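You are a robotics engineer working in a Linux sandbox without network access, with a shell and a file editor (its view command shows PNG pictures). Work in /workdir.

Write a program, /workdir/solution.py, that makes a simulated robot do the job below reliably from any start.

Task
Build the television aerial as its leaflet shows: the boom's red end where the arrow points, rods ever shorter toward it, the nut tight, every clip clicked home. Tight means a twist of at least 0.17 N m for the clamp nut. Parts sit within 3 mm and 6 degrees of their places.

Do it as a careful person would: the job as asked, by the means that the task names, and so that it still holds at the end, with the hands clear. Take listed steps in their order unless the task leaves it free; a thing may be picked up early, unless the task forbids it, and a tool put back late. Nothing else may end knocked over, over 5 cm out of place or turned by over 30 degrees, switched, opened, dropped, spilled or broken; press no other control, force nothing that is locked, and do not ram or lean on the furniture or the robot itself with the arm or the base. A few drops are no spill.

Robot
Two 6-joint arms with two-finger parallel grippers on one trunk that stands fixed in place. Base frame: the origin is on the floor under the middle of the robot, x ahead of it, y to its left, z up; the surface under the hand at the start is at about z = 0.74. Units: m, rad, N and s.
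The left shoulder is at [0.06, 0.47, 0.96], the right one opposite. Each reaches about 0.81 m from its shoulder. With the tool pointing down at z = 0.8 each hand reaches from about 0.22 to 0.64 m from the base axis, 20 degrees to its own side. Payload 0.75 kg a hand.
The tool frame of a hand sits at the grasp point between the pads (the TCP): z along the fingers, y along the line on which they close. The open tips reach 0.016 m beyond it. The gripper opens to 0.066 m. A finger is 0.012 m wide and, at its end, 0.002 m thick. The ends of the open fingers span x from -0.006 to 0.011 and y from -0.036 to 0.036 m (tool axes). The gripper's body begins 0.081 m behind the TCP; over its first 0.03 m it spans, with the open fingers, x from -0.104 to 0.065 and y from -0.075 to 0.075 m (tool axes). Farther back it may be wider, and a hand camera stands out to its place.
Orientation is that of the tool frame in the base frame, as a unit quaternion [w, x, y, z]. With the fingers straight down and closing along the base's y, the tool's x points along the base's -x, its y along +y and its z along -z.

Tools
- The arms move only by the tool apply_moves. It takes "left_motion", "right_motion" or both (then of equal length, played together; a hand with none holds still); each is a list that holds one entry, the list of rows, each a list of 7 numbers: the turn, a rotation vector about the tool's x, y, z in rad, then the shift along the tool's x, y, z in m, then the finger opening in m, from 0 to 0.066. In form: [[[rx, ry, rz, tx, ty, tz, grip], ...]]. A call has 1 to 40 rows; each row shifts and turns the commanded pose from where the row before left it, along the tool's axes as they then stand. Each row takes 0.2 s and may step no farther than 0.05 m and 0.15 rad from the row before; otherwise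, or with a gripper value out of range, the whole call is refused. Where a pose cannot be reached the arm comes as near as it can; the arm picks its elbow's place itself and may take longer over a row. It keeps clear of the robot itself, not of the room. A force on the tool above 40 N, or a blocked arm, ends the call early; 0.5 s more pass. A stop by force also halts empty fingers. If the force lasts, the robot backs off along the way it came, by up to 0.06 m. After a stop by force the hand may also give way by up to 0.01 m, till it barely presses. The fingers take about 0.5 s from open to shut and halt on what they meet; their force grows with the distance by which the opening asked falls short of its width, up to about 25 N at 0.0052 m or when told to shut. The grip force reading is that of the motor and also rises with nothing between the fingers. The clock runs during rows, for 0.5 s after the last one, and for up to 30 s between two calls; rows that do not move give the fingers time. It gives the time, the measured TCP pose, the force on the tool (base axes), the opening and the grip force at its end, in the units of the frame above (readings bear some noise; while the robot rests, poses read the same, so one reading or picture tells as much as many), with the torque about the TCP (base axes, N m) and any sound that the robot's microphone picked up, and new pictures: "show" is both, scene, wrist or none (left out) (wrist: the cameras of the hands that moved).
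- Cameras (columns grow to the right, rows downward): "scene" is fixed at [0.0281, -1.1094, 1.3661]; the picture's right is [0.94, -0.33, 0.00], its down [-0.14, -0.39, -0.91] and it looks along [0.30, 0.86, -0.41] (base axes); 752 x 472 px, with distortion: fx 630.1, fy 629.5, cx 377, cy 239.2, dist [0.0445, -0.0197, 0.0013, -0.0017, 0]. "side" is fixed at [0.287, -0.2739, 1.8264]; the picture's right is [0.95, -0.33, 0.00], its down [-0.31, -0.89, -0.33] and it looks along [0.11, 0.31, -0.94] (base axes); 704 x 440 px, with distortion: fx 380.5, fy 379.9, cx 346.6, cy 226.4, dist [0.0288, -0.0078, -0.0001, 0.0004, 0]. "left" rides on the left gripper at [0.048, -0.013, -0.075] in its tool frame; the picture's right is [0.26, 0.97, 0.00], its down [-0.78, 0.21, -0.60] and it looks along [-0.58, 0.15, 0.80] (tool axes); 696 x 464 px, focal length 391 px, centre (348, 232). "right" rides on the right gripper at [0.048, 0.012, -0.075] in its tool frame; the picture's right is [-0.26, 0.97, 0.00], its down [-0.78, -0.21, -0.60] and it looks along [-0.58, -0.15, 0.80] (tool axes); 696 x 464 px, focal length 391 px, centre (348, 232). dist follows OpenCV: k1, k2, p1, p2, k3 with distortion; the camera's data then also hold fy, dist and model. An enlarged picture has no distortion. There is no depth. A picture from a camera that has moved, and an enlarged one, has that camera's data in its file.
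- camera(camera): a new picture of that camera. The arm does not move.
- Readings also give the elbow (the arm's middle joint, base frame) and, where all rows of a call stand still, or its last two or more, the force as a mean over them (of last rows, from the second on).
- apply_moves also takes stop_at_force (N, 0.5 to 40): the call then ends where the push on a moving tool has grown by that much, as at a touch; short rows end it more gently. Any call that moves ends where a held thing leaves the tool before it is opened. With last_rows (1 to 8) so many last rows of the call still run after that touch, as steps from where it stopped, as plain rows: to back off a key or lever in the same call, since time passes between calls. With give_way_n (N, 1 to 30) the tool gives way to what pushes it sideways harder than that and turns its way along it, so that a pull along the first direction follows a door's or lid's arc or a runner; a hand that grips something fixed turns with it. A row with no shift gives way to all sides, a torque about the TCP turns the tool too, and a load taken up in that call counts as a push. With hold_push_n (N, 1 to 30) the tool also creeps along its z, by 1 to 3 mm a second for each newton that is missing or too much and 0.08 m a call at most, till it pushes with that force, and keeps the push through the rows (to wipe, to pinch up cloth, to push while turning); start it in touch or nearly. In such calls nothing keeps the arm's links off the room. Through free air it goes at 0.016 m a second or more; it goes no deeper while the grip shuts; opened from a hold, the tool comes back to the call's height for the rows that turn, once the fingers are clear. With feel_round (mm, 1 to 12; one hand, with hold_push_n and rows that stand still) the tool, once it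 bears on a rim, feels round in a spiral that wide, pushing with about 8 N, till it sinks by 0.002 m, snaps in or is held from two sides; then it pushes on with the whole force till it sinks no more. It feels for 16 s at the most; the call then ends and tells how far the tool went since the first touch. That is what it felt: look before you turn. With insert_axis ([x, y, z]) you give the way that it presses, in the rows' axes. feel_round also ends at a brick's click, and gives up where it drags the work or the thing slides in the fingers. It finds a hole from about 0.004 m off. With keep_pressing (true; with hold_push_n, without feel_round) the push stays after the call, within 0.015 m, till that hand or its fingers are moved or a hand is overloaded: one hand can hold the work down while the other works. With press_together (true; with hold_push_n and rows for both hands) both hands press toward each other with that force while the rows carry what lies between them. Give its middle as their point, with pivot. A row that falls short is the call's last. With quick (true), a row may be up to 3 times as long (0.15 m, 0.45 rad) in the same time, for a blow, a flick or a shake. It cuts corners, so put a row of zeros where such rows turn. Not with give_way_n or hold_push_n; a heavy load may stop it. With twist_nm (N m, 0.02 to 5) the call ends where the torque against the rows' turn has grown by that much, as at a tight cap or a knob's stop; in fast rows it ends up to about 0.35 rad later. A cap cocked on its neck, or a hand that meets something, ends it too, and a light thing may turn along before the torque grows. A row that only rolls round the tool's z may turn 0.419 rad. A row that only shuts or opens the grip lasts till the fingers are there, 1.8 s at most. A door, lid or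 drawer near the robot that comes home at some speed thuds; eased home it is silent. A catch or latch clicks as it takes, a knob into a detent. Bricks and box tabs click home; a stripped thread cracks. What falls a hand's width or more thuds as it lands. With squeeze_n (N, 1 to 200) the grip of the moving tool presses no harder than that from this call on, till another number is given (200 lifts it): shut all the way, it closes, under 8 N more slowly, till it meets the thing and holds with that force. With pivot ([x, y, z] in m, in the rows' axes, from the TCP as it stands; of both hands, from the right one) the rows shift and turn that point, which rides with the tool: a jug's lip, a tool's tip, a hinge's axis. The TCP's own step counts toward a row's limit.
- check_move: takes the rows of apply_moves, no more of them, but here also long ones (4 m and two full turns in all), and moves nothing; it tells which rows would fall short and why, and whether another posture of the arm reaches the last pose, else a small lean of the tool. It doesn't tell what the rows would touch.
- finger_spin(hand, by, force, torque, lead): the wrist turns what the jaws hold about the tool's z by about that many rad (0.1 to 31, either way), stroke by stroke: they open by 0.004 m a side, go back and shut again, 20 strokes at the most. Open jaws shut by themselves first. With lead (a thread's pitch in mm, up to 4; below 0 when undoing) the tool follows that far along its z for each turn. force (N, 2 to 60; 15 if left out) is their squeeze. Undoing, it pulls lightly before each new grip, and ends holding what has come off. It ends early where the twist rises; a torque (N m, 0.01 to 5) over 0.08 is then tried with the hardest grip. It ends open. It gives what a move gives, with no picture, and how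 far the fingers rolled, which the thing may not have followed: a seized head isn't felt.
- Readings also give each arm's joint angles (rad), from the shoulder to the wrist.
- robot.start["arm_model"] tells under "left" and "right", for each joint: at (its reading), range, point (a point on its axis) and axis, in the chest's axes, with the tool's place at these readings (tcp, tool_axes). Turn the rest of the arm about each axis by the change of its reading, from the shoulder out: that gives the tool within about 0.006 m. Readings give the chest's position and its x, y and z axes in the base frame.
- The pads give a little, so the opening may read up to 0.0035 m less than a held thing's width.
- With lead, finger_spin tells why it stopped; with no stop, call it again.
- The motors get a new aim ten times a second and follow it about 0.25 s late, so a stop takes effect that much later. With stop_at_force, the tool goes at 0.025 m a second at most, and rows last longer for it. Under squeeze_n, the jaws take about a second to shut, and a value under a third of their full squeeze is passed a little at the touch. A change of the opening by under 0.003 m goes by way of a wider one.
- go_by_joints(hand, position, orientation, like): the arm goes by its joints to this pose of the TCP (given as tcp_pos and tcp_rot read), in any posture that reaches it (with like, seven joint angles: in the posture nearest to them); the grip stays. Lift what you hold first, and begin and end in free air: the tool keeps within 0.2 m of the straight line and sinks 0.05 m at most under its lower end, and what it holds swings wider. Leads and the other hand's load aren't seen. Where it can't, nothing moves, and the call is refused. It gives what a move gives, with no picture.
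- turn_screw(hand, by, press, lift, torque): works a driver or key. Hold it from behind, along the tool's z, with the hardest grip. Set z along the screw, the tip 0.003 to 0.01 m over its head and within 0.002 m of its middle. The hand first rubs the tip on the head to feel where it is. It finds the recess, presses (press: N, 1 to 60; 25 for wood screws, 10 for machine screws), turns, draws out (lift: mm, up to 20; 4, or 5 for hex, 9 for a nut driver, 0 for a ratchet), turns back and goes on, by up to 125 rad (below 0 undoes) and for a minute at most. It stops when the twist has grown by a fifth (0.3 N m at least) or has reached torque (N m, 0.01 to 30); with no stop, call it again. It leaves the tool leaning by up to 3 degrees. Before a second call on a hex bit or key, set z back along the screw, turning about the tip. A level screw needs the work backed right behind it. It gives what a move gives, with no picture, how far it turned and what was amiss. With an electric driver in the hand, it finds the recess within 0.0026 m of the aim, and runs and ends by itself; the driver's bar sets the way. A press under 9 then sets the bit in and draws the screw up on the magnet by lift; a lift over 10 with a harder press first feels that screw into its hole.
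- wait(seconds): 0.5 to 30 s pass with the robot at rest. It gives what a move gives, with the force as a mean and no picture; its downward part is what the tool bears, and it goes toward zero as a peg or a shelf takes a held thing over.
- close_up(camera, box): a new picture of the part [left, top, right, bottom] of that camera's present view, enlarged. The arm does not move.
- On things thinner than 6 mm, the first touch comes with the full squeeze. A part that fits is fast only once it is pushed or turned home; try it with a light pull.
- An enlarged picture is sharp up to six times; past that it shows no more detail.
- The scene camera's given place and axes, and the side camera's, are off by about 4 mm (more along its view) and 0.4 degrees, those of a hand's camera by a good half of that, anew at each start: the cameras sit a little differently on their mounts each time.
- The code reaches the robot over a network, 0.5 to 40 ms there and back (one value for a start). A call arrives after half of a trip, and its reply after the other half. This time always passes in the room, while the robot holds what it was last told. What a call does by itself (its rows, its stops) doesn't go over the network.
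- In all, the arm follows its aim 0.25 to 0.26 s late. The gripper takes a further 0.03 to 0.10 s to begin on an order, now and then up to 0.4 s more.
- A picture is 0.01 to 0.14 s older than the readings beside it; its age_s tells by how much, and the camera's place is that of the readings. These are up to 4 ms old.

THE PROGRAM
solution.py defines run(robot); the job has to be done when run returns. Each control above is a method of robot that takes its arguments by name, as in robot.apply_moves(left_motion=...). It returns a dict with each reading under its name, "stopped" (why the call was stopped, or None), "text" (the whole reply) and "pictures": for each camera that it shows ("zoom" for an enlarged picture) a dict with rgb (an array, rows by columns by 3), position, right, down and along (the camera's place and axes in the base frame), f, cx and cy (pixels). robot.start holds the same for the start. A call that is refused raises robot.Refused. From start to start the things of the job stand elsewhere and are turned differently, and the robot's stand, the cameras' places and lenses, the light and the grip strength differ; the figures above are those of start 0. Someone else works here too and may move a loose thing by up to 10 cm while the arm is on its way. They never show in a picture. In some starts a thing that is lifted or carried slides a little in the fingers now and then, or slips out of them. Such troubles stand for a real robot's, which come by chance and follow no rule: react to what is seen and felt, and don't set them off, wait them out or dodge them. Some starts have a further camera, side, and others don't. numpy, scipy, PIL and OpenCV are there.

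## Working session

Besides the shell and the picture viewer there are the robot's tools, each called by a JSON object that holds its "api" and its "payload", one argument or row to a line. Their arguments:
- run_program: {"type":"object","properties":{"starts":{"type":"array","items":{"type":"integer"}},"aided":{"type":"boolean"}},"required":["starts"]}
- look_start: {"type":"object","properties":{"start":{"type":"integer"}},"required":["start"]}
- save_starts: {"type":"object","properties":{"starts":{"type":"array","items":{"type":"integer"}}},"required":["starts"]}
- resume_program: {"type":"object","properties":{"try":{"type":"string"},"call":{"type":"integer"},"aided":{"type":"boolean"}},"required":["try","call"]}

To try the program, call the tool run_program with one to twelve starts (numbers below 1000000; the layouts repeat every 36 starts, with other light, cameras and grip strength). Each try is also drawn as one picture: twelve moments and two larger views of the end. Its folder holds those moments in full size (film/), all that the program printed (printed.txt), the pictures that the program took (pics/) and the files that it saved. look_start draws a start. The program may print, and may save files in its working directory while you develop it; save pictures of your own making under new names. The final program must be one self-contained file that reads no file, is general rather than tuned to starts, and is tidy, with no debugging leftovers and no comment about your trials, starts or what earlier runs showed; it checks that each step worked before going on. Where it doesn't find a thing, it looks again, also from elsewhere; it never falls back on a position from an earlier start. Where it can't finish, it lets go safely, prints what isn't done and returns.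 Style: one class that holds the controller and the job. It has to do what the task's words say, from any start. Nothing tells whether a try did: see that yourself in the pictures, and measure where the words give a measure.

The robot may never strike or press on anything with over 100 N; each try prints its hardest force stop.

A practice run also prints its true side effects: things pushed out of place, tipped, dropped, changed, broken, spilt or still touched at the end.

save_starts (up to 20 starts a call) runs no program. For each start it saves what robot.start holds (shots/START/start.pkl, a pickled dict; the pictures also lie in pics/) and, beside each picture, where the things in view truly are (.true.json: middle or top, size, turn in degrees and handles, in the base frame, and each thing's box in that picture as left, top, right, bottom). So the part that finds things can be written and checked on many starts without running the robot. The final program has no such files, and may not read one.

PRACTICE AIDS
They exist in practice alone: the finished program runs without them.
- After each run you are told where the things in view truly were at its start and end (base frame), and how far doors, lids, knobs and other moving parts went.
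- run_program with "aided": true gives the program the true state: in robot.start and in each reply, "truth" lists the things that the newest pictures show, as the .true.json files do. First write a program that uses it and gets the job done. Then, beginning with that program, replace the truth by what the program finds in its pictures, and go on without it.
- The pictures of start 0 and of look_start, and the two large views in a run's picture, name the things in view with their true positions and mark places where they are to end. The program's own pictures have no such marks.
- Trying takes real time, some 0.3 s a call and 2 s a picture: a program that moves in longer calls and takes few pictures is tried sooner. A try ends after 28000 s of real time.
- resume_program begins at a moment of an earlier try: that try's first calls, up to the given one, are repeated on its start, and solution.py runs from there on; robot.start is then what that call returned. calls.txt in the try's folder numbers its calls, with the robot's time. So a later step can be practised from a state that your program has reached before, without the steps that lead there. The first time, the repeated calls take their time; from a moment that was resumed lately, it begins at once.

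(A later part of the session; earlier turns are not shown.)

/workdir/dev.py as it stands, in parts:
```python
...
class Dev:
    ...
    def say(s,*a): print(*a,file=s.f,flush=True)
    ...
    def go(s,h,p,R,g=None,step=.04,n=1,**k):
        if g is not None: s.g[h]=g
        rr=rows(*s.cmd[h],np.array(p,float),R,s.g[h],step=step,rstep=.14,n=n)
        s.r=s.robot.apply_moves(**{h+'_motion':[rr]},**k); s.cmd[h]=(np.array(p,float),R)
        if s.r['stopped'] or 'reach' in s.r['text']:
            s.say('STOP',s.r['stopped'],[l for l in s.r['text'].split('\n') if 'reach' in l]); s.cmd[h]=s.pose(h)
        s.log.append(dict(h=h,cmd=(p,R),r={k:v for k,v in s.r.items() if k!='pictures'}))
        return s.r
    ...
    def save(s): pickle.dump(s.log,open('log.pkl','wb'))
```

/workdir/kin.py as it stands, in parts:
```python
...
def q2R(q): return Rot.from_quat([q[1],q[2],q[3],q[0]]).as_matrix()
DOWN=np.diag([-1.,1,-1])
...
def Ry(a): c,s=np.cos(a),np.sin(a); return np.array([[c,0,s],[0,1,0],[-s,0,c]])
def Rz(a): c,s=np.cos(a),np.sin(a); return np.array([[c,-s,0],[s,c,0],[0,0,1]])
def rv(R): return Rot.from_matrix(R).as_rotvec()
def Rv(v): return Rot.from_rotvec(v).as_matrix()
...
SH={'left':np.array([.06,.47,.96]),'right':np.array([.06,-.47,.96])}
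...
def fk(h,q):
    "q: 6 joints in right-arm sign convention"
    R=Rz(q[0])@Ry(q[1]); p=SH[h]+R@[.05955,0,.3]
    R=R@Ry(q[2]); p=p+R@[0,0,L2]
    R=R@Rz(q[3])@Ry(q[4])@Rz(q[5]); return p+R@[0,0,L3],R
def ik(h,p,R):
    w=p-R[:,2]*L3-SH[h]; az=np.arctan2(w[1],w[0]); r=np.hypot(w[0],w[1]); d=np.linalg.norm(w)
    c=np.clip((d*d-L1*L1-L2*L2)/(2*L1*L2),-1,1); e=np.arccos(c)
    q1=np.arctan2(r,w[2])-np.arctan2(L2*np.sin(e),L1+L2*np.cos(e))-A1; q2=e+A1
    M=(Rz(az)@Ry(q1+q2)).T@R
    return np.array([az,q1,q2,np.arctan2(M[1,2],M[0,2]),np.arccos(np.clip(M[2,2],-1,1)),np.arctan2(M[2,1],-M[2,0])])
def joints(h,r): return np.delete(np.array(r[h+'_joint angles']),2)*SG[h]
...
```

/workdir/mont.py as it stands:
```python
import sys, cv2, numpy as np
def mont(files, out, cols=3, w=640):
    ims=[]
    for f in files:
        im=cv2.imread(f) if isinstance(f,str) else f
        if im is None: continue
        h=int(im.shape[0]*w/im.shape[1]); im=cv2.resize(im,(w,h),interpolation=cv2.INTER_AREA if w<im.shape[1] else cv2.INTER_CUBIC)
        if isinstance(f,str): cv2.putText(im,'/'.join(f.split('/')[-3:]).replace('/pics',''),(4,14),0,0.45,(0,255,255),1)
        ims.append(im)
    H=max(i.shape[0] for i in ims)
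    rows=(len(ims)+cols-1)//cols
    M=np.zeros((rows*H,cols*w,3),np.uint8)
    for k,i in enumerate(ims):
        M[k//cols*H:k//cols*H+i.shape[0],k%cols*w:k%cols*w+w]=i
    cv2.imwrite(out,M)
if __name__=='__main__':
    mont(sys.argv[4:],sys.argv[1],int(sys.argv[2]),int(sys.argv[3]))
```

{"api": "run_program", "payload": {
  "starts": [1,2,3],
  "aided": true
}}

```text
start 1: the program ran to its end; ended at 46 s after 33 calls; force stops 0; side effects: none; picture: runs/007_start1/film.png
truly, at the start (base frame, m): aerial foot middle [0.458, 0.05, 0.784], turned -158.0 degrees; aerial boom middle [0.269, 0.067, 0.763], turned -91.0 degrees; washer middle [0.285, -0.278, 0.757], turned -90.0 degrees; balun board middle [0.384, -0.179, 0.754], turned -161.0 degrees; clamp nut middle [0.534, -0.146, 0.748], turned 114.0 degrees; gain knob middle [0.335, -0.178, 0.752], turned -166.0 degrees; brown director middle [0.664, 0.417, 0.75], turned -150.0 degrees; red director middle [0.449, 0.204, 0.75], turned -90.0 degrees; orange director middle [0.456, 0.29, 0.75], turned -111.0 degrees; yellow director middle [0.377, 0.238, 0.75], turned 90.0 degrees; green director middle [0.413, 0.411, 0.758], turned -73.0 degrees; blue director middle [0.289, 0.484, 0.754], turned 100.0 degrees; purple director middle [0.32, 0.471, 0.758], turned 9.0 degrees; grey director middle [0.43, 0.495, 0.75], turned -86.0 degrees; folded dipole middle [0.45, -0.278, 0.758], turned 0.0 degrees; dipole cover middle [0.455, -0.1, 0.75], turned 46.0 degrees
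truly, at the end (base frame, m): aerial foot middle [0.458, 0.05, 0.784], turned -158.0 degrees; aerial boom middle [0.269, 0.067, 0.763], turned -91.0 degrees; washer middle [0.285, -0.278, 0.757], turned -90.0 degrees; balun board middle [0.384, -0.179, 0.754], turned -161.0 degrees; clamp nut middle [0.534, -0.146, 0.748], turned 114.0 degrees; gain knob middle [0.335, -0.178, 0.752], turned -166.0 degrees; brown director middle [0.664, 0.417, 0.75], turned -150.0 degrees; red director middle [0.449, 0.204, 0.75], turned -90.0 degrees; orange director middle [0.456, 0.29, 0.75], turned -111.0 degrees; yellow director middle [0.377, 0.238, 0.75], turned 90.0 degrees; green director middle [0.413, 0.411, 0.758], turned -73.0 degrees; blue director middle [0.289, 0.484, 0.754], turned 100.0 degrees; purple director middle [0.32, 0.471, 0.758], turned 9.0 degrees; grey director middle [0.43, 0.495, 0.75], turned -86.0 degrees; folded dipole middle [0.45, -0.278, 0.758], turned 0.0 degrees; dipole cover middle [0.455, -0.1, 0.75], turned 46.0 degrees

start 2: the program ran to its end; ended at 47 s after 33 calls; force stops 0; side effects: none; picture: runs/007_start2/film.png
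truly, at the start (base frame, m): aerial foot middle [0.505, 0.04, 0.784], turned -90.0 degrees; aerial boom middle [0.31, -0.094, 0.763], turned -95.0 degrees; washer middle [0.335, -0.328, 0.757], turned -90.0 degrees; balun board middle [0.373, -0.448, 0.748], turned 138.0 degrees; clamp nut middle [0.37, -0.182, 0.748], turned 10.0 degrees; gain knob middle [0.495, -0.442, 0.748], turned 120.0 degrees; brown director middle [0.475, 0.217, 0.75], turned 84.0 degrees; red director middle [0.363, 0.382, 0.758], turned 167.0 degrees; orange director middle [0.6, 0.348, 0.758], turned 0.0 degrees; yellow director middle [0.32, 0.348, 0.758], turned 0.0 degrees; green director middle [0.601, 0.189, 0.75], turned -9.0 degrees; blue director middle [0.657, 0.236, 0.75], turned 165.0 degrees; purple director middle [0.41, 0.11, 0.75], turned 166.0 degrees; grey director middle [0.282, 0.258, 0.75], turned -3.0 degrees; folded dipole middle [0.485, -0.188, 0.75], turned -160.0 degrees; dipole cover middle [0.315, -0.397, 0.758], turned 11.0 degrees
truly, at the end (base frame, m): aerial foot middle [0.505, 0.04, 0.784], turned -90.0 degrees; aerial boom middle [0.31, -0.094, 0.763], turned -95.0 degrees; balun board middle [0.373, -0.448, 0.748], turned 138.0 degrees; clamp nut middle [0.37, -0.182, 0.748], turned 10.0 degrees; gain knob middle [0.495, -0.442, 0.748], turned 120.0 degrees; brown director middle [0.475, 0.217, 0.75], turned 84.0 degrees; red director middle [0.363, 0.382, 0.758], turned 167.0 degrees; orange director middle [0.6, 0.348, 0.758], turned 0.0 degrees; yellow director middle [0.32, 0.348, 0.758], turned 0.0 degrees; green director middle [0.601, 0.189, 0.75], turned -9.0 degrees; blue director middle [0.657, 0.236, 0.75], turned 165.0 degrees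; purple director middle [0.41, 0.11, 0.75], turned 166.0 degrees; grey director middle [0.282, 0.258, 0.75], turned -3.0 degrees; folded dipole middle [0.485, -0.188, 0.75], turned -160.0 degrees; dipole cover middle [0.315, -0.397, 0.758], turned 11.0 degrees; reflector bracket middle [0.429, -0.362, 0.783], turned -110.0 degrees

start 3: the program ran to its end; ended at 46 s after 33 calls; force stops 0; side effects: none; picture: runs/007_start3/film.png
truly, at the start (base frame, m): aerial foot middle [0.487, -0.081, 0.784], turned -86.0 degrees; aerial boom middle [0.378, -0.038, 0.752], turned 90.0 degrees; balun board middle [0.481, -0.265, 0.748], turned 34.0 degrees; clamp nut middle [0.563, -0.297, 0.748], turned -33.0 degrees; gain knob middle [0.401, -0.474, 0.756], turned 10.0 degrees; brown director middle [0.468, 0.259, 0.758], turned -2.0 degrees; red director middle [0.348, 0.264, 0.758], turned -2.0 degrees; orange director middle [0.556, 0.12, 0.75], turned -4.0 degrees; yellow director middle [0.268, 0.267, 0.758], turned -2.0 degrees; green director middle [0.554, 0.324, 0.758], turned 93.0 degrees; blue director middle [0.623, 0.012, 0.75], turned 161.0 degrees; purple director middle [0.308, 0.265, 0.758], turned -2.0 degrees; grey director middle [0.464, 0.083, 0.75], turned 24.0 degrees; folded dipole middle [0.45, -0.428, 0.758], turned 0.0 degrees; dipole cover middle [0.372, -0.544, 0.755], turned 53.0 degrees; reflector bracket middle [0.54, -0.209, 0.775], turned -170.0 degrees
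truly, at the end (base frame, m): aerial foot middle [0.487, -0.081, 0.784], turned -86.0 degrees; aerial boom middle [0.378, -0.038, 0.752], turned 90.0 degrees; balun board middle [0.481, -0.265, 0.748], turned 34.0 degrees; clamp nut middle [0.563, -0.297, 0.748], turned -33.0 degrees; gain knob middle [0.401, -0.474, 0.756], turned 10.0 degrees; brown director middle [0.468, 0.259, 0.758], turned -2.0 degrees; red director middle [0.348, 0.264, 0.758], turned -2.0 degrees; orange director middle [0.556, 0.12, 0.75], turned -4.0 degrees; yellow director middle [0.268, 0.267, 0.758], turned -2.0 degrees; green director middle [0.554, 0.324, 0.758], turned 93.0 degrees; blue director middle [0.623, 0.012, 0.75], turned 161.0 degrees; purple director middle [0.308, 0.265, 0.758], turned -2.0 degrees; grey director middle [0.464, 0.083, 0.75], turned 24.0 degrees; folded dipole middle [0.45, -0.428, 0.758], turned 0.0 degrees; dipole cover middle [0.372, -0.544, 0.755], turned 53.0 degrees; reflector bracket middle [0.54, -0.209, 0.775], turned -170.0 degrees
```

```bash
cd /workdir; ls -d runs/*; R=$(ls -d runs/* | tail -1); cat $R/log.txt | head -30; ls -l --time-style=full-iso runs/*/log.pkl;  Z=($(ls $R/pics/*right.png)); python3 mont.py tmp/m.png 3 500 ${Z[@]:1:9}
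```

```text
runs/001_start0
runs/003_start0
runs/004_start0
runs/005_start0
runs/006_start0
runs/007_start1
runs/007_start2
runs/007_start3
-rw-r--r-- 1 agent agent    86161 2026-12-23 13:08:24.128032469 +0000 runs/006_start0/log.pkl
-rw-r--r-- 1 agent agent 56351897 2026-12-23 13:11:31.463681545 +0000 runs/007_start1/log.pkl
-rw-r--r-- 1 agent agent 56351815 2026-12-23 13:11:43.811682066 +0000 runs/007_start2/log.pkl
-rw-r--r-- 1 agent agent 56351741 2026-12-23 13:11:30.134284991 +0000 runs/007_start3/log.pkl
```

View /workdir/tmp/m.png

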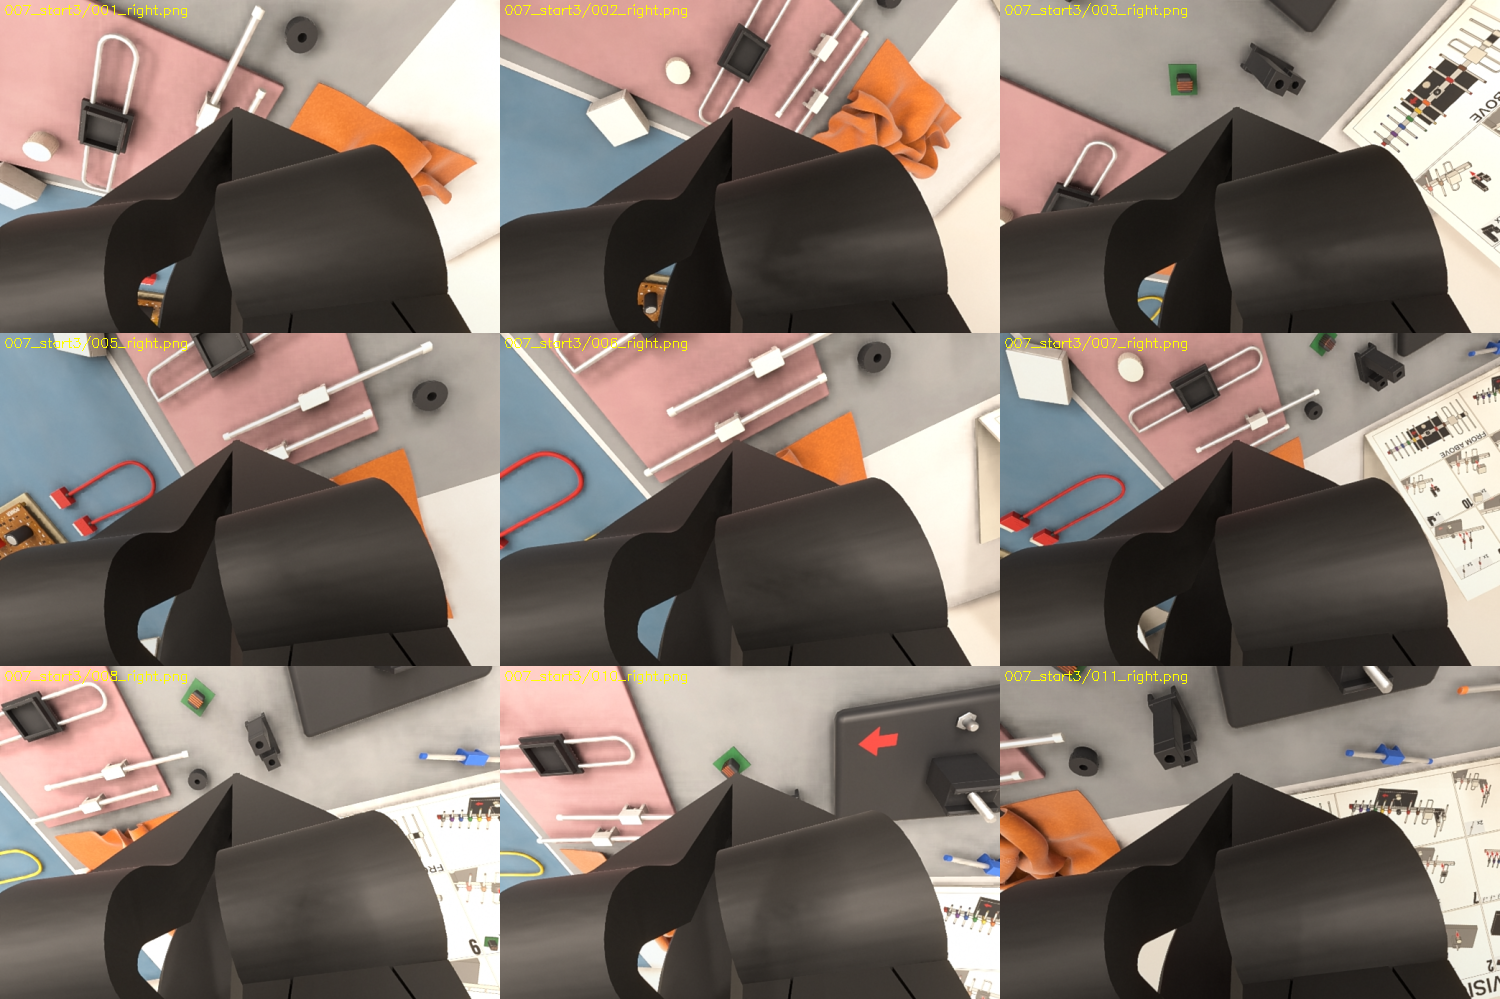

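```bash
cd /workdir; df -h . | tail -1
cat > ba.py <<'EOF'
import sys,pickle,cv2
from kin import *
from scipy.optimize import least_squares
from scipy.sparse import lil_matrix
import scipy.sparse as sp, scipy.sparse.linalg as spl
np.set_printoptions(precision=1,suppress=True,linewidth=200)
run=sys.argv[1]; log=pickle.load(open(run+'/log.pkl','rb'))
V=[]
for k,l in enumerate(log):
    for h in SH:
        p=l['r'].get('pictures',{}).get(h)
        if p: V.append(dict(h=h,k=k,im=p['rgb'],c=p['position'],R=Rot.from_matrix(np.array([p['right'],p['down'],p['along']]).T).as_matrix(),q=joints(h,l['r']),p=np.array(l['r'][h+'_tcp_pos']),Rt=q2R(l['r'][h+'_tcp_rot']),cmd=l['cmd'] and l['cmd'][h]))
f=391.3; C=np.array([348,232.])-.5
mask={h:cv2.erode((np.max([v['im'].max(2) for v in V[:-2] if v['h']==h],0)>135).astype(np.uint8),np.ones((15,15))) for h in SH}
sift=cv2.SIFT_create(contrastThreshold=0.012)
for v in V:
    m=mask[v['h']] if v['cmd'] else cv2.erode((v['im'].max(2)>70).astype(np.uint8),np.ones((9,9)))
    K=np.array([[f,0,C[0]],[0,f,C[1]],[0,0,1]]); s=.0006
    cen=v['c']+v['R']@[0,-.25,1]*(.75-v['c'][2])/(v['R']@[0,-.25,1])[2]
    H=K@v['R'].T@np.array([[s,0,cen[0]-500*s-v['c'][0]],[0,-s,cen[1]+500*s-v['c'][1]],[0,0,.75-v['c'][2]]])
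    g=cv2.warpPerspective(cv2.cvtColor(v['im'],cv2.COLOR_RGB2GRAY),H,(1000,1000),flags=cv2.WARP_INVERSE_MAP|cv2.INTER_CUBIC)
    mm=cv2.erode(cv2.warpPerspective(m,H,(1000,1000),flags=cv2.WARP_INVERSE_MAP),np.ones((9,9)))
    kp,d=sift.detectAndCompute(g,mm); P=np.array([k.pt for k in kp])-.25
    v['uv']=cv2.perspectiveTransform(P[None],H)[0]; v['d']=d; v['w']=(P-500)*[s,-s]+cen[:2]; v['sz']=np.array([k.size for k in kp]); v['an']=np.array([k.angle for k in kp])
M=[]
for i,a in enumerate(V):
    for j in range(i):
        b=V[j]; ms=cv2.BFMatcher().knnMatch(a['d'],b['d'],k=2)
        g=np.array([(m.queryIdx,m.trainIdx) for m,n in ms if m.distance<.75*n.distance and np.linalg.norm(a['w'][m.queryIdx]-b['w'][m.trainIdx])<.08 and abs((a['an'][m.queryIdx]-b['an'][m.trainIdx]+180)%360-180)<20 and a['sz'][m.queryIdx]<16])
        if len(g)<6: continue
        if len(g)>40: g=g[np.random.permutation(len(g))[:40]]
        M+=[(i,j,*a['uv'][x],*b['uv'][y]) for x,y in g]
M=np.array(M); I,J=M[:,0].astype(int),M[:,1].astype(int); print(len(M),np.bincount(np.r_[I,J]))
da=np.c_[(M[:,2:4]-C)/f,np.ones(len(M))]; db=np.c_[(M[:,4:6]-C)/f,np.ones(len(M))]
pickle.dump((V and [{k:v[k] for k in('h','k','c','R','q','p','Rt','cmd')} for v in V],I,J,da,db),open(run+'/matches.pkl','wb'))
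EOF
for s in 1 2 3; do python3 ba.py runs/007_start$s; done
cat > ba2.py <<'EOF'
import sys,pickle
from kin import *
from scipy.optimize import least_squares
np.set_printoptions(precision=1,suppress=True,linewidth=200)
f=391.3
def torque(q):
    "gravity moment arms (unit-ish) for joints"
    h='right'; R0=Rz(q[0]); R1=R0@Ry(q[1]); e=R1@[.05955,0,.3]; R2=R1@Ry(q[2]); w=e+R2@[0,0,.3]; R3=R2@Rz(q[3]); R4=R3@Ry(q[4]); R5=R4@Rz(q[5])
    ms=[(e*.65,.8,1),(e+R2@[0,0,.14],.75,2),(w+R5@[0,0,.09],.85,5)]
    pts=[np.zeros(3),np.zeros(3),e,w,w,w]; ax=[R0[:,2],R1[:,1],R2[:,1],R3[:,2],R4[:,1],R5[:,2]]
    return np.array([sum(ax[j]@np.cross(p-pts[j],[0,0,-9.81*m]) for p,m,l in ms if l>=j) for j in range(6)])
def epi(cs,Rs,I,J,da,db):
    a=np.einsum('nij,nj->ni',Rs[I],da); b=np.einsum('nij,nj->ni',Rs[J],db); t=cs[J]-cs[I]
    a/=np.linalg.norm(a,axis=1)[:,None]; b/=np.linalg.norm(b,axis=1)[:,None]
    r=np.einsum('ni,ni->n',t,np.cross(a,b))/np.sqrt((np.cross(t,a)**2).sum(1)+(np.cross(t,b)**2).sum(1)+1e-9)*f
    return r,a,b
def plane(cs,a,b,I,J):
    pa=cs[I]+a*((.75-cs[I][:,2])/a[:,2])[:,None]; pb=cs[J]+b*((.75-cs[J][:,2])/b[:,2])[:,None]
    return (pa-pb)[:,:2]
for run in sys.argv[1:]:
    V,I,J,da,db=pickle.load(open(run+'/matches.pkl','rb'))
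    for v in V:
        v['tq']=torque(v['q']); p,R=fk(v['h'],v['q']); v['loc']=(R.T@(v['c']-p),R.T@v['R']); v['s']=np.tanh((ik(v['h'],*v['cmd'])-v['q'])/.004) if v['cmd'] else np.zeros(6)
    def poses(x,mode):
        cs=[];Rs=[]
        for v in V:
            y=x[:30] if v['h']=='left' else x[30:60]
            dq=y[:6].copy()
            if mode>0: dq+=y[12:18]*v['tq']
            if mode>1: dq+=y[18:24]*np.tanh(v['tq']/.05)+y[24:30]*v['s']
            p,R=fk(v['h'],v['q']+dq); cs.append(p+R@(v['loc'][0]+y[6:9])); Rs.append(R@Rv(y[9:12])@v['loc'][1])
        return np.array(cs),np.array(Rs)
    sig=np.tile(np.r_[[.03]*6,[.002]*3,[.004]*3,[.01,.01,.01,.1,.1,.1],[.02]*6,[.01]*6],2)
    x=np.zeros(60)
    for mode,sc,pw in [(0,10,300),(0,3,100),(1,2,50),(1,1,20),(2,.7,10)]:
        def res(x):
            cs,Rs=poses(x,mode); r,a,b=epi(cs,Rs,I,J,da,db)
            r=np.r_[r/sc,plane(cs,a,b,I,J).ravel()*pw/sc]
            return np.r_[np.sign(r)*np.sqrt(np.log1p(r*r)),x/sig]
        x=least_squares(res,x,x_scale=sig,max_nfev=15).x
        cs,Rs=poses(x,mode); r,a,b=epi(cs,Rs,I,J,da,db)
        print(run,mode,'med',np.round(np.percentile(abs(r),[50,75]),2))
        if sc<=1:
          for y in (x[:30],x[30:]): print('  off',y[:6]*1e3,'cam',y[6:12]*1e3,'cmp',y[12:18]*1e3,'bl',y[18:24]*1e3,'dir',y[24:]*1e3)
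    print(np.array([np.r_[np.degrees(rv(R@v['R'].T)),(c-v['c'])*1e3] for v,c,R in zip(V,cs,Rs)])[[0,1,10,11,20,21,40,41]])
EOF
python3 ba2.py runs/007_start{1,2,3}
```

```text
/dev/vda        252G  1.8G   80G   3% /
7378 [ 42 305 107 210 242 309  56 227 107 223 208 334 361 332 424 358 272 237 144 106 149 115 462 405 130 121 279 197 178 109 241 309  39 102  55 210 164 177 121 237 478 410 451 386 452 442 449 410 439
 381 454 386 449 404 317  44]
6863 [ 41 241  63 288 106 236  27 168 105 226 142 288  97 361 363 311 209 388  56 248  24  15 306 545  63  81 156 431  19 328 227 405  43 127  58 282 164 248  70 213 350 525 320 434 342 500 324 422 336
 515 341 499 353 522 129  45]
8405 [225 217 142 224 295 255 119 161 172 176 227 358 376 391 418 475 286 270 211 347  91  56 427 541  22  83 292 369 132 392 198 320 151  45 278 274  48 106 190 179 462 469 467 469 451 502 444 468 444
 440 477 500 473 503 142 560]
runs/007_start1 0 med [0.6 2.1]
runs/007_start1 0 med [0.5 2.1]
runs/007_start1 1 med [0.4 2. ]
runs/007_start1 1 med [0.4 2. ]
  off [-12.    9.3  -0.5 -10.    1.1  41.8] cam [ 0.9 -0.1  0.6 -0.1 -2.2  1.1] cmp [-0.   0.1  1.4  4.7 -2.1  0. ] bl [-0.  0.  0.  0.  0. -0.] dir [ 0.  0. -0.  0. -0.  0.]
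  off [  0.3   4.6  -5.2 -42.5  -7.4  89.6] cam [ 0.9 -0.1  1.9  0.4  2.2  1.6] cmp [ 0.  -0.4  1.3 10.4  2.5  0. ] bl [0. 0. 0. 0. 0. 0.] dir [0. 0. 0. 0. 0. 0.]
runs/007_start1 2 med [0.4 2. ]
  off [-4.6  7.8 -0.1 -9.8  2.2 42.2] cam [ 1.  -0.   0.7 -0.  -1.7  0.8] cmp [-0.  -0.1  0.4 11.  -0.1 -0. ] bl [-0.   3.5 -0.1 -0.6 -0.1 -0. ] dir [-0.1  0.1 -0.1  0.3 -0.3  0. ]
  off [ -0.1  -1.   -0.6 -42.8  -8.7  89.7] cam [ 0.7 -0.2  1.8  0.4  2.9  1.7] cmp [ 0.  -0.3  0.8  4.2  9.1 -0. ] bl [-0.  -0.5 -0.3  0.4 -1.   0. ] dir [-0.2 -0.1 -0.1 -0.3  0.1 -0.5]
[[ 0.1  1.2 -2.5 -4.4 -2.5 -6.1]
 [-1.2 -1.9 -4.3  5.7 -2.3 -1.6]
 [ 0.1  0.2 -2.5 -0.9 -0.5 -4. ]
 [-1.2  0.9 -4.4  1.  -1.3 -2.6]
 [-0.3  1.1 -2.5 -1.7  0.1 -3.2]
 [-2.1 -1.6 -4.   1.4 -1.5 -2.4]
 [-0.1  0.9 -2.6 -2.5 -0.2 -5.2]
 [-1.6 -1.6 -4.5  2.4 -0.8 -2. ]]
runs/007_start2 0 med [0.7 2.9]
runs/007_start2 0 med [0.6 2.9]
runs/007_start2 1 med [0.5 2.9]
runs/007_start2 1 med [0.5 2.9]
  off [ 1.6 19.8 -6.5 35.3  3.3 -4.3] cam [-2.1 -0.   1.1  1.5  3.9  0.3] cmp [-0.  -0.6  0.3  7.4  4.   0. ] bl [-0. -0. -0.  0. -0. -0.] dir [-0.  0.  0.  0. -0.  0.]
  off [-18.8   3.9  -5.6  71.9 -36.6  29.5] cam [ 3.4 -3.1  4.2  0.7 -1.7  1.5] cmp [-0.   0.1  2.3  9.5  4.6  0. ] bl [0. 0. 0. 0. 0. 0.] dir [0. 0. 0. 0. 0. 0.]
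runs/007_start2 2 med [0.4 2.9]
  off [-1.4  8.6 -0.3 35.6  4.5 -4.4] cam [-2.3 -0.3  0.8  0.8  4.7  0.3] cmp [-0.  -0.2 -1.  30.1 13.1 -0. ] bl [-0.   3.8 -0.2 -2.7 -1.3 -0. ] dir [ 0.3 -0.  -0.3  0.3  0.1  0.9]
  off [-16.5  -2.    1.2  72.3 -37.5  29.5] cam [ 3.3 -3.1  4.   0.8 -1.1  1.4] cmp [ 0.   0.2  0.6 -1.3  9.   0. ] bl [-0.  -0.9  0.5  1.  -0.   0. ] dir [ 0.1 -0.2 -0.2  0.8  0.7  0.2]
[[ 1.8 -0.  -0.5  3.5  5.  -5.6]
 [ 4.5 -0.5 -3.9  1.8  4.1 -2. ]
 [ 2.   1.1 -0.6  3.3  3.9 -3.3]
 [ 4.1 -1.6 -4.3  4.   4.5 -2.6]
 [ 2.   0.3 -0.7  4.4  2.8 -2.9]
 [ 4.1 -0.9 -4.6 -0.5  4.1 -5.5]
 [ 2.1 -0.2 -0.4  4.5  1.8 -5. ]
 [ 4.3  0.4 -4.   0.5  2.4 -4.2]]
runs/007_start3 0 med [0.7 2. ]
runs/007_start3 0 med [0.6 1.8]
runs/007_start3 1 med [0.5 1.8]
runs/007_start3 1 med [0.5 1.8]
  off [ 29.   16.7 -12.4 -30.5 -18.5  24.9] cam [ 1.6  2.2  0.3 -0.1  1.4 -0.2] cmp [ 0.  -0.7  0.2  8.1  1.2 -0. ] bl [-0. -0.  0.  0. -0.  0.] dir [-0.  0.  0. -0.  0. -0.]
  off [-15.8  13.8 -21.9  27.3 -20.1  39.7] cam [-0.8  2.7  4.4  1.3 -0.8  0.9] cmp [-0.  -0.9  1.3  6.5  7.8  0. ] bl [0. 0. 0. 0. 0. 0.] dir [0. 0. 0. 0. 0. 0.]
runs/007_start3 2 med [0.4 1.7]
  off [ 29.6   7.8  -5.5 -27.8 -17.6  24.9] cam [ 1.   1.9 -1.3 -0.8  3.9 -0.2] cmp [-0.  -0.9 -1.3 -2.3  2.  -0. ] bl [ 0.   3.5 -2.5  0.2 -0.8 -0. ] dir [ 0.1  0.4 -0.1 -3.  -0.2 -0.1]
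  off [-19.4   2.3  -5.8  26.6 -21.8  39.3] cam [-1.2  2.7  3.8  1.8  0.8  1. ] cmp [-0.  -0.8 -1.3 -6.2 18.3  0. ] bl [ 0.   1.  -2.6  1.  -1.9  0. ] dir [ 0.1  0.4 -0.3 -0.  -0.1  0.4]
[[-2.1 -0.4  0.8  6.6  8.3  3.1]
 [ 2.4 -1.5 -3.8 13.3 -1.6  2. ]
 [-1.2 -1.4  1.1  5.8  6.7  2.6]
 [ 1.9 -1.3 -4.   9.8  3.5  2.7]
 [-1.8 -0.3  1.1  6.3  4.4  1.1]
 [ 1.8 -1.5 -4.   6.6  5.4 -2.6]
 [-2.  -0.2  0.8  9.4  7.4  1.7]
 [ 2.2 -0.9 -3.9  7.6  4.3 -0.2]]
```

```bash
cd /workdir; cat >> ba2.py <<'EOF'
    ok=abs(r)<2.5
    print('per image inlier frac',np.array([ok[(I==k)|(J==k)].mean()*10 for k in range(len(V))]).astype(int))
    print('per image med',np.array([np.median(abs(r[ok&((I==k)|(J==k))])) for k in range(len(V))]))
    # free poses
    from scipy.sparse import lil_matrix
    I2,J2,d1,d2=I[ok],J[ok],da[ok],db[ok]; n=len(V)
    def res2(z):
        z=z.reshape(n,6); r,a,b=epi(cs+z[:,3:],Rv(z[:,:3])@Rs,I2,J2,d1,d2); r=r/.4
        return np.r_[np.sign(r)*np.sqrt(np.log1p(r*r)),(z/[.005,.005,.005,.001,.001,.001]).ravel()]
    S=lil_matrix((len(I2)+6*n,6*n))
    for k in range(6): S[np.arange(len(I2)),I2*6+k]=1; S[np.arange(len(I2)),J2*6+k]=1
    S[len(I2)+np.arange(6*n),np.arange(6*n)]=1
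    o=least_squares(res2,np.zeros(6*n),jac_sparsity=S,x_scale=.001,max_nfev=30); z=o.x.reshape(n,6)*1e3
    print('free med',np.round(np.median(abs(epi(cs+z[:,3:]/1e3,Rv(z[:,:3]/1e3)@Rs,I2,J2,d1,d2)[0])),2),np.round(np.median(abs(r[ok])),2),'std',z.std(0)); print(np.c_[z[40:54:2],z[41:54:2]])
EOF
python3 ba2.py runs/007_start2 | tail -14
```

```text
 [ 4.1 -0.9 -4.6 -0.5  4.1 -5.5]
 [ 2.1 -0.2 -0.4  4.5  1.8 -5. ]
 [ 4.3  0.4 -4.   0.5  2.4 -4.2]]
per image inlier frac [6 5 8 7 6 7 4 6 6 7 6 7 5 6 8 6 7 6 5 6 8 6 8 7 5 9 5 6 5 7 7 6 8 3 8 7 6 6 8 6 8 7 8 7 8 7 8 6 9 7 8 7 8 7 7 6]
per image med [0.3 0.3 0.3 0.3 0.3 0.4 0.6 0.4 0.4 0.3 0.3 0.3 0.4 0.4 0.2 0.4 0.3 0.3 0.4 0.2 0.3 0.6 0.2 0.3 0.3 0.3 0.2 0.3 0.6 0.3 0.2 0.3 0.2 0.6 0.2 0.3 0.3 0.3 0.3 0.3 0.2 0.3 0.2 0.3 0.2 0.3 0.1 0.3 0.2
 0.2 0.3 0.3 0.2 0.3 0.2 0.7]
free med 0.21 0.26 std [1.5 1.7 1.3 0.4 0.4 0.5]
[[-1.1  1.   0.1  0.   0.2  0.4  0.8  1.8  1.3  0.7 -0.3 -0.1]
 [-1.8  2.2  0.2  0.3  0.1 -0.  -0.6  3.7  0.7  0.9  0.2  0.6]
 [ 0.9  2.9  0.1  0.4 -0.4  0.6  0.9  0.3  1.2  0.3 -0.  -0.5]
 [ 0.   0.1  1.  -0.2 -0.1  0.1  0.1  4.   1.   1.   0.1  0.2]
 [ 2.2  2.4  1.2  0.2 -0.8  0.5  0.4 -0.   0.6  0.   0.1 -0.1]
 [ 1.6  0.6  1.4  0.1 -0.6  0.   1.4 -0.9  1.6 -0.  -0.2 -0.1]
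 [-0.  -1.7  1.9 -0.7 -0.2 -0.2  2.4 -1.   1.7 -0.1 -0.6 -0.4]]
```

```bash
cd /workdir
cat > an1.py <<'EOF'
import pickle
from kin import *
np.set_printoptions(precision=1,suppress=True,linewidth=200)
exec(open('ba2.py').read().split("def epi")[0].split("f=391.3")[1])
def jac(h,q):
    p,R=fk(h,q); J=np.zeros((6,6))
    for i in range(6):
        d=np.eye(6)[i]*1e-6; p2,R2=fk(h,q+d); J[:3,i]=(p2-p)/1e-6; J[3:,i]=rv(R2@R.T)/1e-6
    return J
for s in (1,2,3):
    log=pickle.load(open(f'runs/007_start{s}/log.pkl','rb'))
    for h in SH:
        E=[];T=[];Dq=[];G=[];prev=None
        for l in log[:-1]:
            q=joints(h,l['r']); qc=ik(h,*l['cmd'][h])
            tau=-jac(h,q).T@np.r_[l['r'][h+'_ft_force'],l['r'][h+'_wrist_torque']]
            if prev is not None: E.append(qc-q);T.append(tau);Dq.append(q-prev);G.append(torque(q))
            prev=q
        E,T,Dq,G=map(np.array,(E,T,Dq,G))
        print(s,h)
        for j in range(6):
            k=np.polyfit(E[:,j],T[:,j],1); a=E[Dq[:,j]>.02,j]*1e3; b=E[Dq[:,j]<-.02,j]*1e3
            print('  j%d k %.0f t0 %.2f res %.2f  plus %.1f+-%.1f minus %.1f+-%.1f'%(j,k[0],k[1],np.std(T[:,j]-np.polyval(k,E[:,j])),np.median(a),a.std(),np.median(b),b.std()), 'corr w/ G', np.round([np.polyfit(G[Dq[:,j]*g>.02,j],E[Dq[:,j]*g>.02,j]*1e3,1)[0] for g in (1,-1)],1) if j in(1,2,4) else '')
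EOF
python3 an1.py 2>/dev/null | awk 'NR<=14 || NR>35'
```

```text
1 left
  j0 k 16 t0 -0.05 res 0.39  plus 3.8+-2.4 minus -1.1+-3.0 corr w/ G 
  j1 k -35 t0 -0.76 res 0.85  plus 7.6+-3.0 minus -18.9+-9.7 corr w/ G [ 0.5 -5.1]
  j2 k 346 t0 0.23 res 2.19  plus 4.4+-6.2 minus -8.7+-4.5 corr w/ G [-23.3 -16.6]
  j3 k 16 t0 0.11 res 0.14  plus -0.3+-5.6 minus -1.0+-5.9 corr w/ G 
  j4 k -132 t0 -0.15 res 2.15  plus 3.7+-3.8 minus -2.4+-6.0 corr w/ G [ 4.5 -5.6]
  j5 k 2 t0 -0.01 res 0.03  plus 5.7+-4.6 minus -1.0+-7.4 corr w/ G 
1 right
  j0 k 45 t0 -0.11 res 0.34  plus 6.1+-3.1 minus 2.3+-2.9 corr w/ G 
  j1 k -17 t0 -0.58 res 0.85  plus 14.0+-2.9 minus -16.3+-10.9 corr w/ G [-0.9 -4.7]
  j2 k 273 t0 -0.33 res 2.81  plus 5.9+-8.5 minus -6.8+-4.9 corr w/ G [-43.7  -5.4]
  j3 k 15 t0 0.15 res 0.17  plus -16.1+-6.3 minus -18.4+-4.2 corr w/ G 
  j4 k -128 t0 -0.48 res 2.12  plus 1.9+-4.1 minus -7.4+-6.9 corr w/ G [-9.2 -5.6]
  j5 k 0 t0 0.00 res 0.04  plus 10.0+-5.8 minus 5.7+-6.3 corr w/ G 
3 right
  j0 k 39 t0 -0.01 res 0.31  plus 3.0+-3.1 minus -1.5+-3.3 corr w/ G 
  j1 k -21 t0 -0.47 res 0.92  plus 8.0+-3.0 minus -16.9+-12.1 corr w/ G [-0.7 -5.4]
  j2 k 357 t0 -1.00 res 2.30  plus 7.9+-8.1 minus -3.6+-2.3 corr w/ G [-35.5   1.4]
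  j3 k 25 t0 0.03 res 0.15  plus -3.2+-5.7 minus -5.2+-4.7 corr w/ G 
  j4 k -144 t0 -0.55 res 2.11  plus 2.4+-3.9 minus -8.3+-3.5 corr w/ G [ 0.7 13. ]
  j5 k 3 t0 0.01 res 0.03  plus 5.8+-5.2 minus -2.9+-5.2 corr w/ G 
```

```bash
cd /workdir; cat > an2.py <<'EOF'
exec(open('an1.py').read().split("for s in (1,2,3)")[0])
log=pickle.load(open(f'runs/007_start1/log.pkl','rb')); h='right'; prev=None
np.set_printoptions(formatter={'float':lambda x:'%5.0f'%x})
for l in log[:-1]:
    q=joints(h,l['r']); qc=ik(h,*l['cmd'][h])
    if prev is not None:
        p0,R0=prev; p1,R1=l['cmd'][h]
        last=qc-ik(h,p0+.9*(p1-p0),R0@Rv(.9*rv(R0.T@R1)))
        print(np.degrees(q),'|',last*1e3,'|',(qc-q)*1e3,'|',torque(q)[1:5]*10)
    prev=l['cmd'][h]
EOF
python3 an2.py
```

```text
[   -3    -9   120    14    60    28] | [  -68   -55    34    48    27  -100] | [    6   -16    -6   -23     9    16] | [   37    34    -1     1]
[   30    16    96     2    54    61] | [   40    59   -70   -18    12    39] | [    7    12    -2   -19    -5    13] | [   64    35    -0     2]
[   11    36    61    -5   100    22] | [  -24    49   -79   -35    77   -65] | [   -1     9    -9   -23     1     1] | [   80    33     1    -2]
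[    5    26    80     6    76    12] | [  -13   -18    31    24   -39   -25] | [   -1   -33     7   -14    -7     2] | [   72    34    -1    -0]
[   -1   -18   123    16    61    -4] | [  -17   -77    53    23     1   -32] | [    6   -14     7   -15   -15     8] | [   28    36    -2     2]
[   31    31    60    -1    92    30] | [   28   120  -191   -10   110    18] | [    2     9    -3   -16     0    -1] | [   78    35     0    -0]
[   40    18    95   -10    69    32] | [   17   -18    51   -20   -34    14] | [    4   -28    20   -15   -14    10] | [   63    32     1    -0]
[   38    19    97    -8    44    29] | [   -4     9     2     6   -47    -8] | [    5    14    10   -21   -15    17] | [   66    35     1     3]
[   33    -5   122     7    52    12] | [  -12   -45    37    22    27   -28] | [    0    -6     5   -10    -3     4] | [   39    33    -1     1]
[   19    -5   123    -4    66     1] | [  -23     7    -0   -26    18   -16] | [    6    14     2   -24     1    18] | [   38    31     0    -1]
[   39    -8   117   -14    54    26] | [   35     1   -15   -36   -23    52] | [   14   -11    -1   -27    -7    24] | [   39    36     1     2]
[   18    33    70   -12    62   -17] | [  -22    89  -128    -5    45   -64] | [   -1    13   -13   -19     5    -3] | [   81    36     1     2]
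[   12    15    84     1    79   -31] | [  -12   -30    17    20    37   -21] | [    4   -21    -7   -17     7     9] | [   64    35    -0     0]
[    5     4   106     6    58   -61] | [  -15   -16    34    15   -34   -60] | [    4   -16   -11   -22     3    11] | [   52    35    -1     2]
[   46    -3   111   -11    58   -27] | [   72    15   -19   -26    16    56] | [    6    12    -6   -13     6     5] | [   45    35     1     2]
[   31     3   110     4    81   -49] | [  -24    17    -0    11    38   -29] | [    1    15    -3    -4     9     7] | [   46    31    -0    -2]
[   17    -1   107     1    81   -66] | [  -26    -6    -9    -3    -2   -32] | [    4   -19    -8   -16    -1     5] | [   44    33    -0    -1]
[   27    31    66    -2    88   -59] | [   12    68  -103    -5    34     6] | [    6    18   -20   -18    11     6] | [   77    35     0    -1]
[   26    -7   130    -5    42   -59] | [   -5   -61    91    -6   -67    -1] | [   -1   -14    11   -22   -12    12] | [   36    32     0     2]
[   32    23    84     0    73     9] | [    1    57   -94    25    57   105] | [    6    16    -8    -7     0    11] | [   70    34    -0     0]
[   34    25    80     0    74    11] | [    3     4    -6     0     2     3] | [    4    15    -8    -7     2     7] | [   72    34    -0     0]
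[   33    25    83     0    73    10] | [   -4    -4     6     0    -2    -4] | [   -2   -22     4    -7    -7     4] | [   71    33    -0    -0]
[   30    23    86     0    72     7] | [   -4    -3     5     0    -2    -4] | [    1   -21     4    -7    -4     6] | [   69    33    -0    -0]
[   32    23    83     0    73     9] | [    4     4    -6     0     2     4] | [    8    13    -4    -7    -2    13] | [   70    34    -0     0]
[   31    27    78     1    75     8] | [   -2     6   -10     0     4    -2] | [   -0    14    -7    -9    -1     7] | [   73    34    -0     0]
[   32    26    83     0    73     9] | [    2    -6     9     0    -3     2] | [    8   -29    10    -7    -7    13] | [   72    33    -0    -0]
[   34    23    88     0    71    10] | [    2    -5     8     0    -3     2] | [    6   -27    10    -7    -8    11] | [   68    33    -0    -0]
[   33    23    84     1    72     9] | [   -2     6    -9     0     3    -2] | [   -1    11    -6    -9     3     6] | [   70    34    -0     0]
[   33    24    83     1    73     4] | [    0     0     0     0     0   -10] | [   -1     9    -3    -9    -2    -2] | [   70    34    -0     0]
[   33    24    83     1    73     9] | [    0     0     0     0     0    10] | [   -1     9    -1    -9    -4     6] | [   70    34    -0     0]
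[   33    24    83     1    73    15] | [    0     0     0     0     0    10] | [    1     7     1   -10    -5    10] | [   70    34    -0     0]
[   33    24    83     1    73    10] | [    0     0     0     0     0   -10] | [    1     6     4   -10    -5     1] | [   70    34    -0     0]
```

```bash
cd /workdir; cat > solution.py <<'EOF'
import sys
sys.path.insert(0,'/workdir')
from dev import *
np.set_printoptions(formatter={'float':lambda x:'%5.1f'%x})
def run(robot):
    D=Dev(robot); h='right'; rng=np.random.default_rng(0)
    p0,R0=np.array([.45,-.22,.92]),Rz(.4)@DOWN; q0=ik(h,p0,R0)
    def rep(tag,q=q0): D.say(tag,D.r['time_s'],(q-joints(h,D.r))*1e3,(np.array(D.r[h+'_tcp_pos'])-fk(h,q)[0])*1e3)
    def back(tag):
        D.go(h,*fk(h,q0-.05)); D.go(h,p0,R0,n=2); rep(tag)
    back('first'); D.r=robot.wait(seconds=1); rep('wait'); back('again'); back('again')
    for i in range(3):
        D.go(h,p0+rng.uniform(-.1,0,3),Rv(rng.uniform(-.3,.3,3))@Rz(rng.uniform(-1,1))@R0); back('after big')
    x=Rot.from_matrix(fk(h,q0-.05)[1]).as_quat()
    D.r=robot.go_by_joints(hand=h,position=list(fk(h,q0-.05)[0]),orientation=[x[3],*x[:3]]); rep('gbj',q0-.05); D.cmd[h]=fk(h,q0-.05); back('after gbj'); back('again')
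    # slow joint-wise staircase, all joints together
    q=q0.copy()
    for d in [5]*3+[-5]*11+[5]*10:
        q=q+d*1e-3; D.go(h,*fk(h,q)); rep('st%d'%d,q)
    D.save()
EOF
```

```text
(no output)
```

{"api": "run_program", "payload": {
  "starts": [1]
}}

```text
start 1: the program ran to its end; ended at 43 s after 45 calls; force stops 0; side effects: none; picture: runs/008_start1/film.png
truly, at the start (base frame, m): aerial foot middle [0.458, 0.05, 0.784], turned -158.0 degrees; aerial boom middle [0.269, 0.067, 0.763], turned -91.0 degrees; washer middle [0.285, -0.278, 0.757], turned -90.0 degrees; balun board middle [0.384, -0.179, 0.754], turned -161.0 degrees; clamp nut middle [0.534, -0.146, 0.748], turned 114.0 degrees; gain knob middle [0.335, -0.178, 0.752], turned -166.0 degrees; brown director middle [0.664, 0.417, 0.75], turned -150.0 degrees; red director middle [0.449, 0.204, 0.75], turned -90.0 degrees; orange director middle [0.456, 0.29, 0.75], turned -111.0 degrees; yellow director middle [0.377, 0.238, 0.75], turned 90.0 degrees; green director middle [0.413, 0.411, 0.758], turned -73.0 degrees; blue director middle [0.289, 0.484, 0.754], turned 100.0 degrees; purple director middle [0.32, 0.471, 0.758], turned 9.0 degrees; grey director middle [0.43, 0.495, 0.75], turned -86.0 degrees; folded dipole middle [0.45, -0.278, 0.758], turned 0.0 degrees; dipole cover middle [0.455, -0.1, 0.75], turned 46.0 degrees
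truly, at the end (base frame, m): aerial foot middle [0.458, 0.05, 0.784], turned -158.0 degrees; aerial boom middle [0.269, 0.067, 0.763], turned -91.0 degrees; washer middle [0.285, -0.278, 0.757], turned -90.0 degrees; balun board middle [0.384, -0.179, 0.754], turned -161.0 degrees; clamp nut middle [0.534, -0.146, 0.748], turned 114.0 degrees; gain knob middle [0.335, -0.178, 0.752], turned -166.0 degrees; brown director middle [0.664, 0.417, 0.75], turned -150.0 degrees; red director middle [0.449, 0.204, 0.75], turned -90.0 degrees; orange director middle [0.456, 0.29, 0.75], turned -111.0 degrees; yellow director middle [0.377, 0.238, 0.75], turned 90.0 degrees; green director middle [0.413, 0.411, 0.758], turned -73.0 degrees; blue director middle [0.289, 0.484, 0.754], turned 100.0 degrees; purple director middle [0.32, 0.471, 0.758], turned 9.0 degrees; grey director middle [0.43, 0.495, 0.75], turned -86.0 degrees; folded dipole middle [0.45, -0.278, 0.758], turned 0.0 degrees; dipole cover middle [0.455, -0.1, 0.75], turned 46.0 degrees
```

```bash
cd /workdir; R=$(ls -dt runs/* | head -1); cat $R/log.txt
```

```text
first 2.8 [  8.0  11.1   8.4 -10.0   2.1  13.0] [  3.6   0.2   6.8]
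wait 4.3 [  8.0   9.1   6.4 -10.0  -1.9  11.0] [  2.5  -0.0   6.3]
again 6.1 [  6.0   6.1  18.4  -9.0  -3.9  13.0] [  5.2   1.2   8.3]
again 7.9 [ 11.0  11.1  10.4 -10.0   2.1  20.0] [  5.1  -0.9   8.2]
after big 11.9 [  6.0  11.1  10.4 -10.0   0.1   9.0] [  4.0   1.1   8.5]
after big 16.2 [  6.0  14.1   6.4  -9.0   0.1  11.0] [  2.9   0.3   8.7]
after big 21.4 [  5.0  16.1   8.4 -10.0   2.1  11.0] [  3.1   1.2   9.5]
gbj 22.2 [ -2.0 -35.9 -11.6  -8.0  -7.9   1.0] [ -5.5  -0.3 -21.0]
after gbj 23.8 [  5.0  -2.9   1.4   5.0   3.1   1.0] [  2.4  -2.0  -1.2]
again 25.7 [  5.0  -2.9   1.4   3.0   7.1   6.0] [  2.9  -1.6  -0.8]
st5 26.4 [  4.0  -4.9  -0.6   2.0   0.1   6.0] [  0.9  -2.6  -2.6]
st5 27.1 [  4.0  -4.9   2.4   1.0   1.1   5.0] [  2.0  -1.4  -1.2]
st5 27.8 [  0.0  -3.9  -1.6   3.0   4.1   3.0] [  1.1  -0.8  -1.9]
st-5 28.5 [ -3.0 -10.9  -6.6  -2.0  -3.9   0.0] [ -3.4   0.0  -5.9]
st-5 29.2 [ -3.0 -15.9  -7.6  -2.0  -5.9  -1.0] [ -4.4  -0.8  -9.0]
st-5 29.9 [ -2.0 -20.9  -9.6  -3.0  -3.9  -1.0] [ -4.7  -0.8 -12.0]
st-5 30.7 [ -4.0 -25.9 -10.6  -3.0  -4.9  -4.0] [ -5.8  -0.5 -14.3]
st-5 31.4 [ -7.0 -30.9 -10.6   2.0  -6.9  -8.0] [ -6.0  -0.7 -16.7]
st-5 32.2 [ -7.0 -33.9 -11.6   1.0  -5.9  -9.0] [ -6.6  -0.6 -19.9]
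st-5 32.9 [ -3.0 -38.9 -15.6  -1.0  -0.9   2.0] [ -5.9  -1.4 -22.9]
st-5 33.6 [ -3.0 -41.9 -14.6  -4.0  -3.9   2.0] [ -6.3  -1.4 -24.9]
st-5 34.3 [ -3.0 -43.9 -14.6  -0.0  -5.9   2.0] [ -5.9  -2.1 -25.2]
st-5 35.0 [ -4.0 -44.9 -10.6   0.0  -6.9  -1.0] [ -5.9  -1.4 -25.0]
st-5 35.7 [ -4.0 -42.9  -8.6  -3.0   2.1  -3.0] [ -3.7   0.5 -23.4]
st5 36.4 [  1.0 -37.9  -3.6   2.0   2.1   2.0] [ -0.7  -1.6 -19.0]
st5 37.1 [  2.0 -30.9   1.4   1.0   1.1   2.0] [  1.1  -1.9 -14.8]
st5 37.9 [  6.0 -25.9  -0.6   3.0   5.1   5.0] [  1.3  -2.5 -13.0]
st5 38.6 [  4.0 -20.9   4.4   3.0  -3.9   5.0] [  0.8  -2.5  -9.3]
st5 39.3 [  2.0 -15.9   3.4   4.0  -2.9   7.0] [  1.5  -1.7  -6.5]
st5 40.0 [  3.0 -10.9  -1.6   2.0   2.1   3.0] [  0.8  -1.8  -5.7]
st5 40.7 [  5.0  -5.9   1.4   2.0  -2.9   4.0] [  0.7  -2.0  -2.6]
st5 41.4 [  5.0  -2.9   3.4   2.0  -1.9   6.0] [  1.9  -2.0  -0.4]
st5 42.1 [  4.0  -1.9  -4.6   3.0   3.1   6.0] [  0.8  -2.1  -1.3]
st5 42.8 [  2.0   2.1  -7.6   3.0   6.1   5.0] [  0.0  -1.9  -1.4]
```

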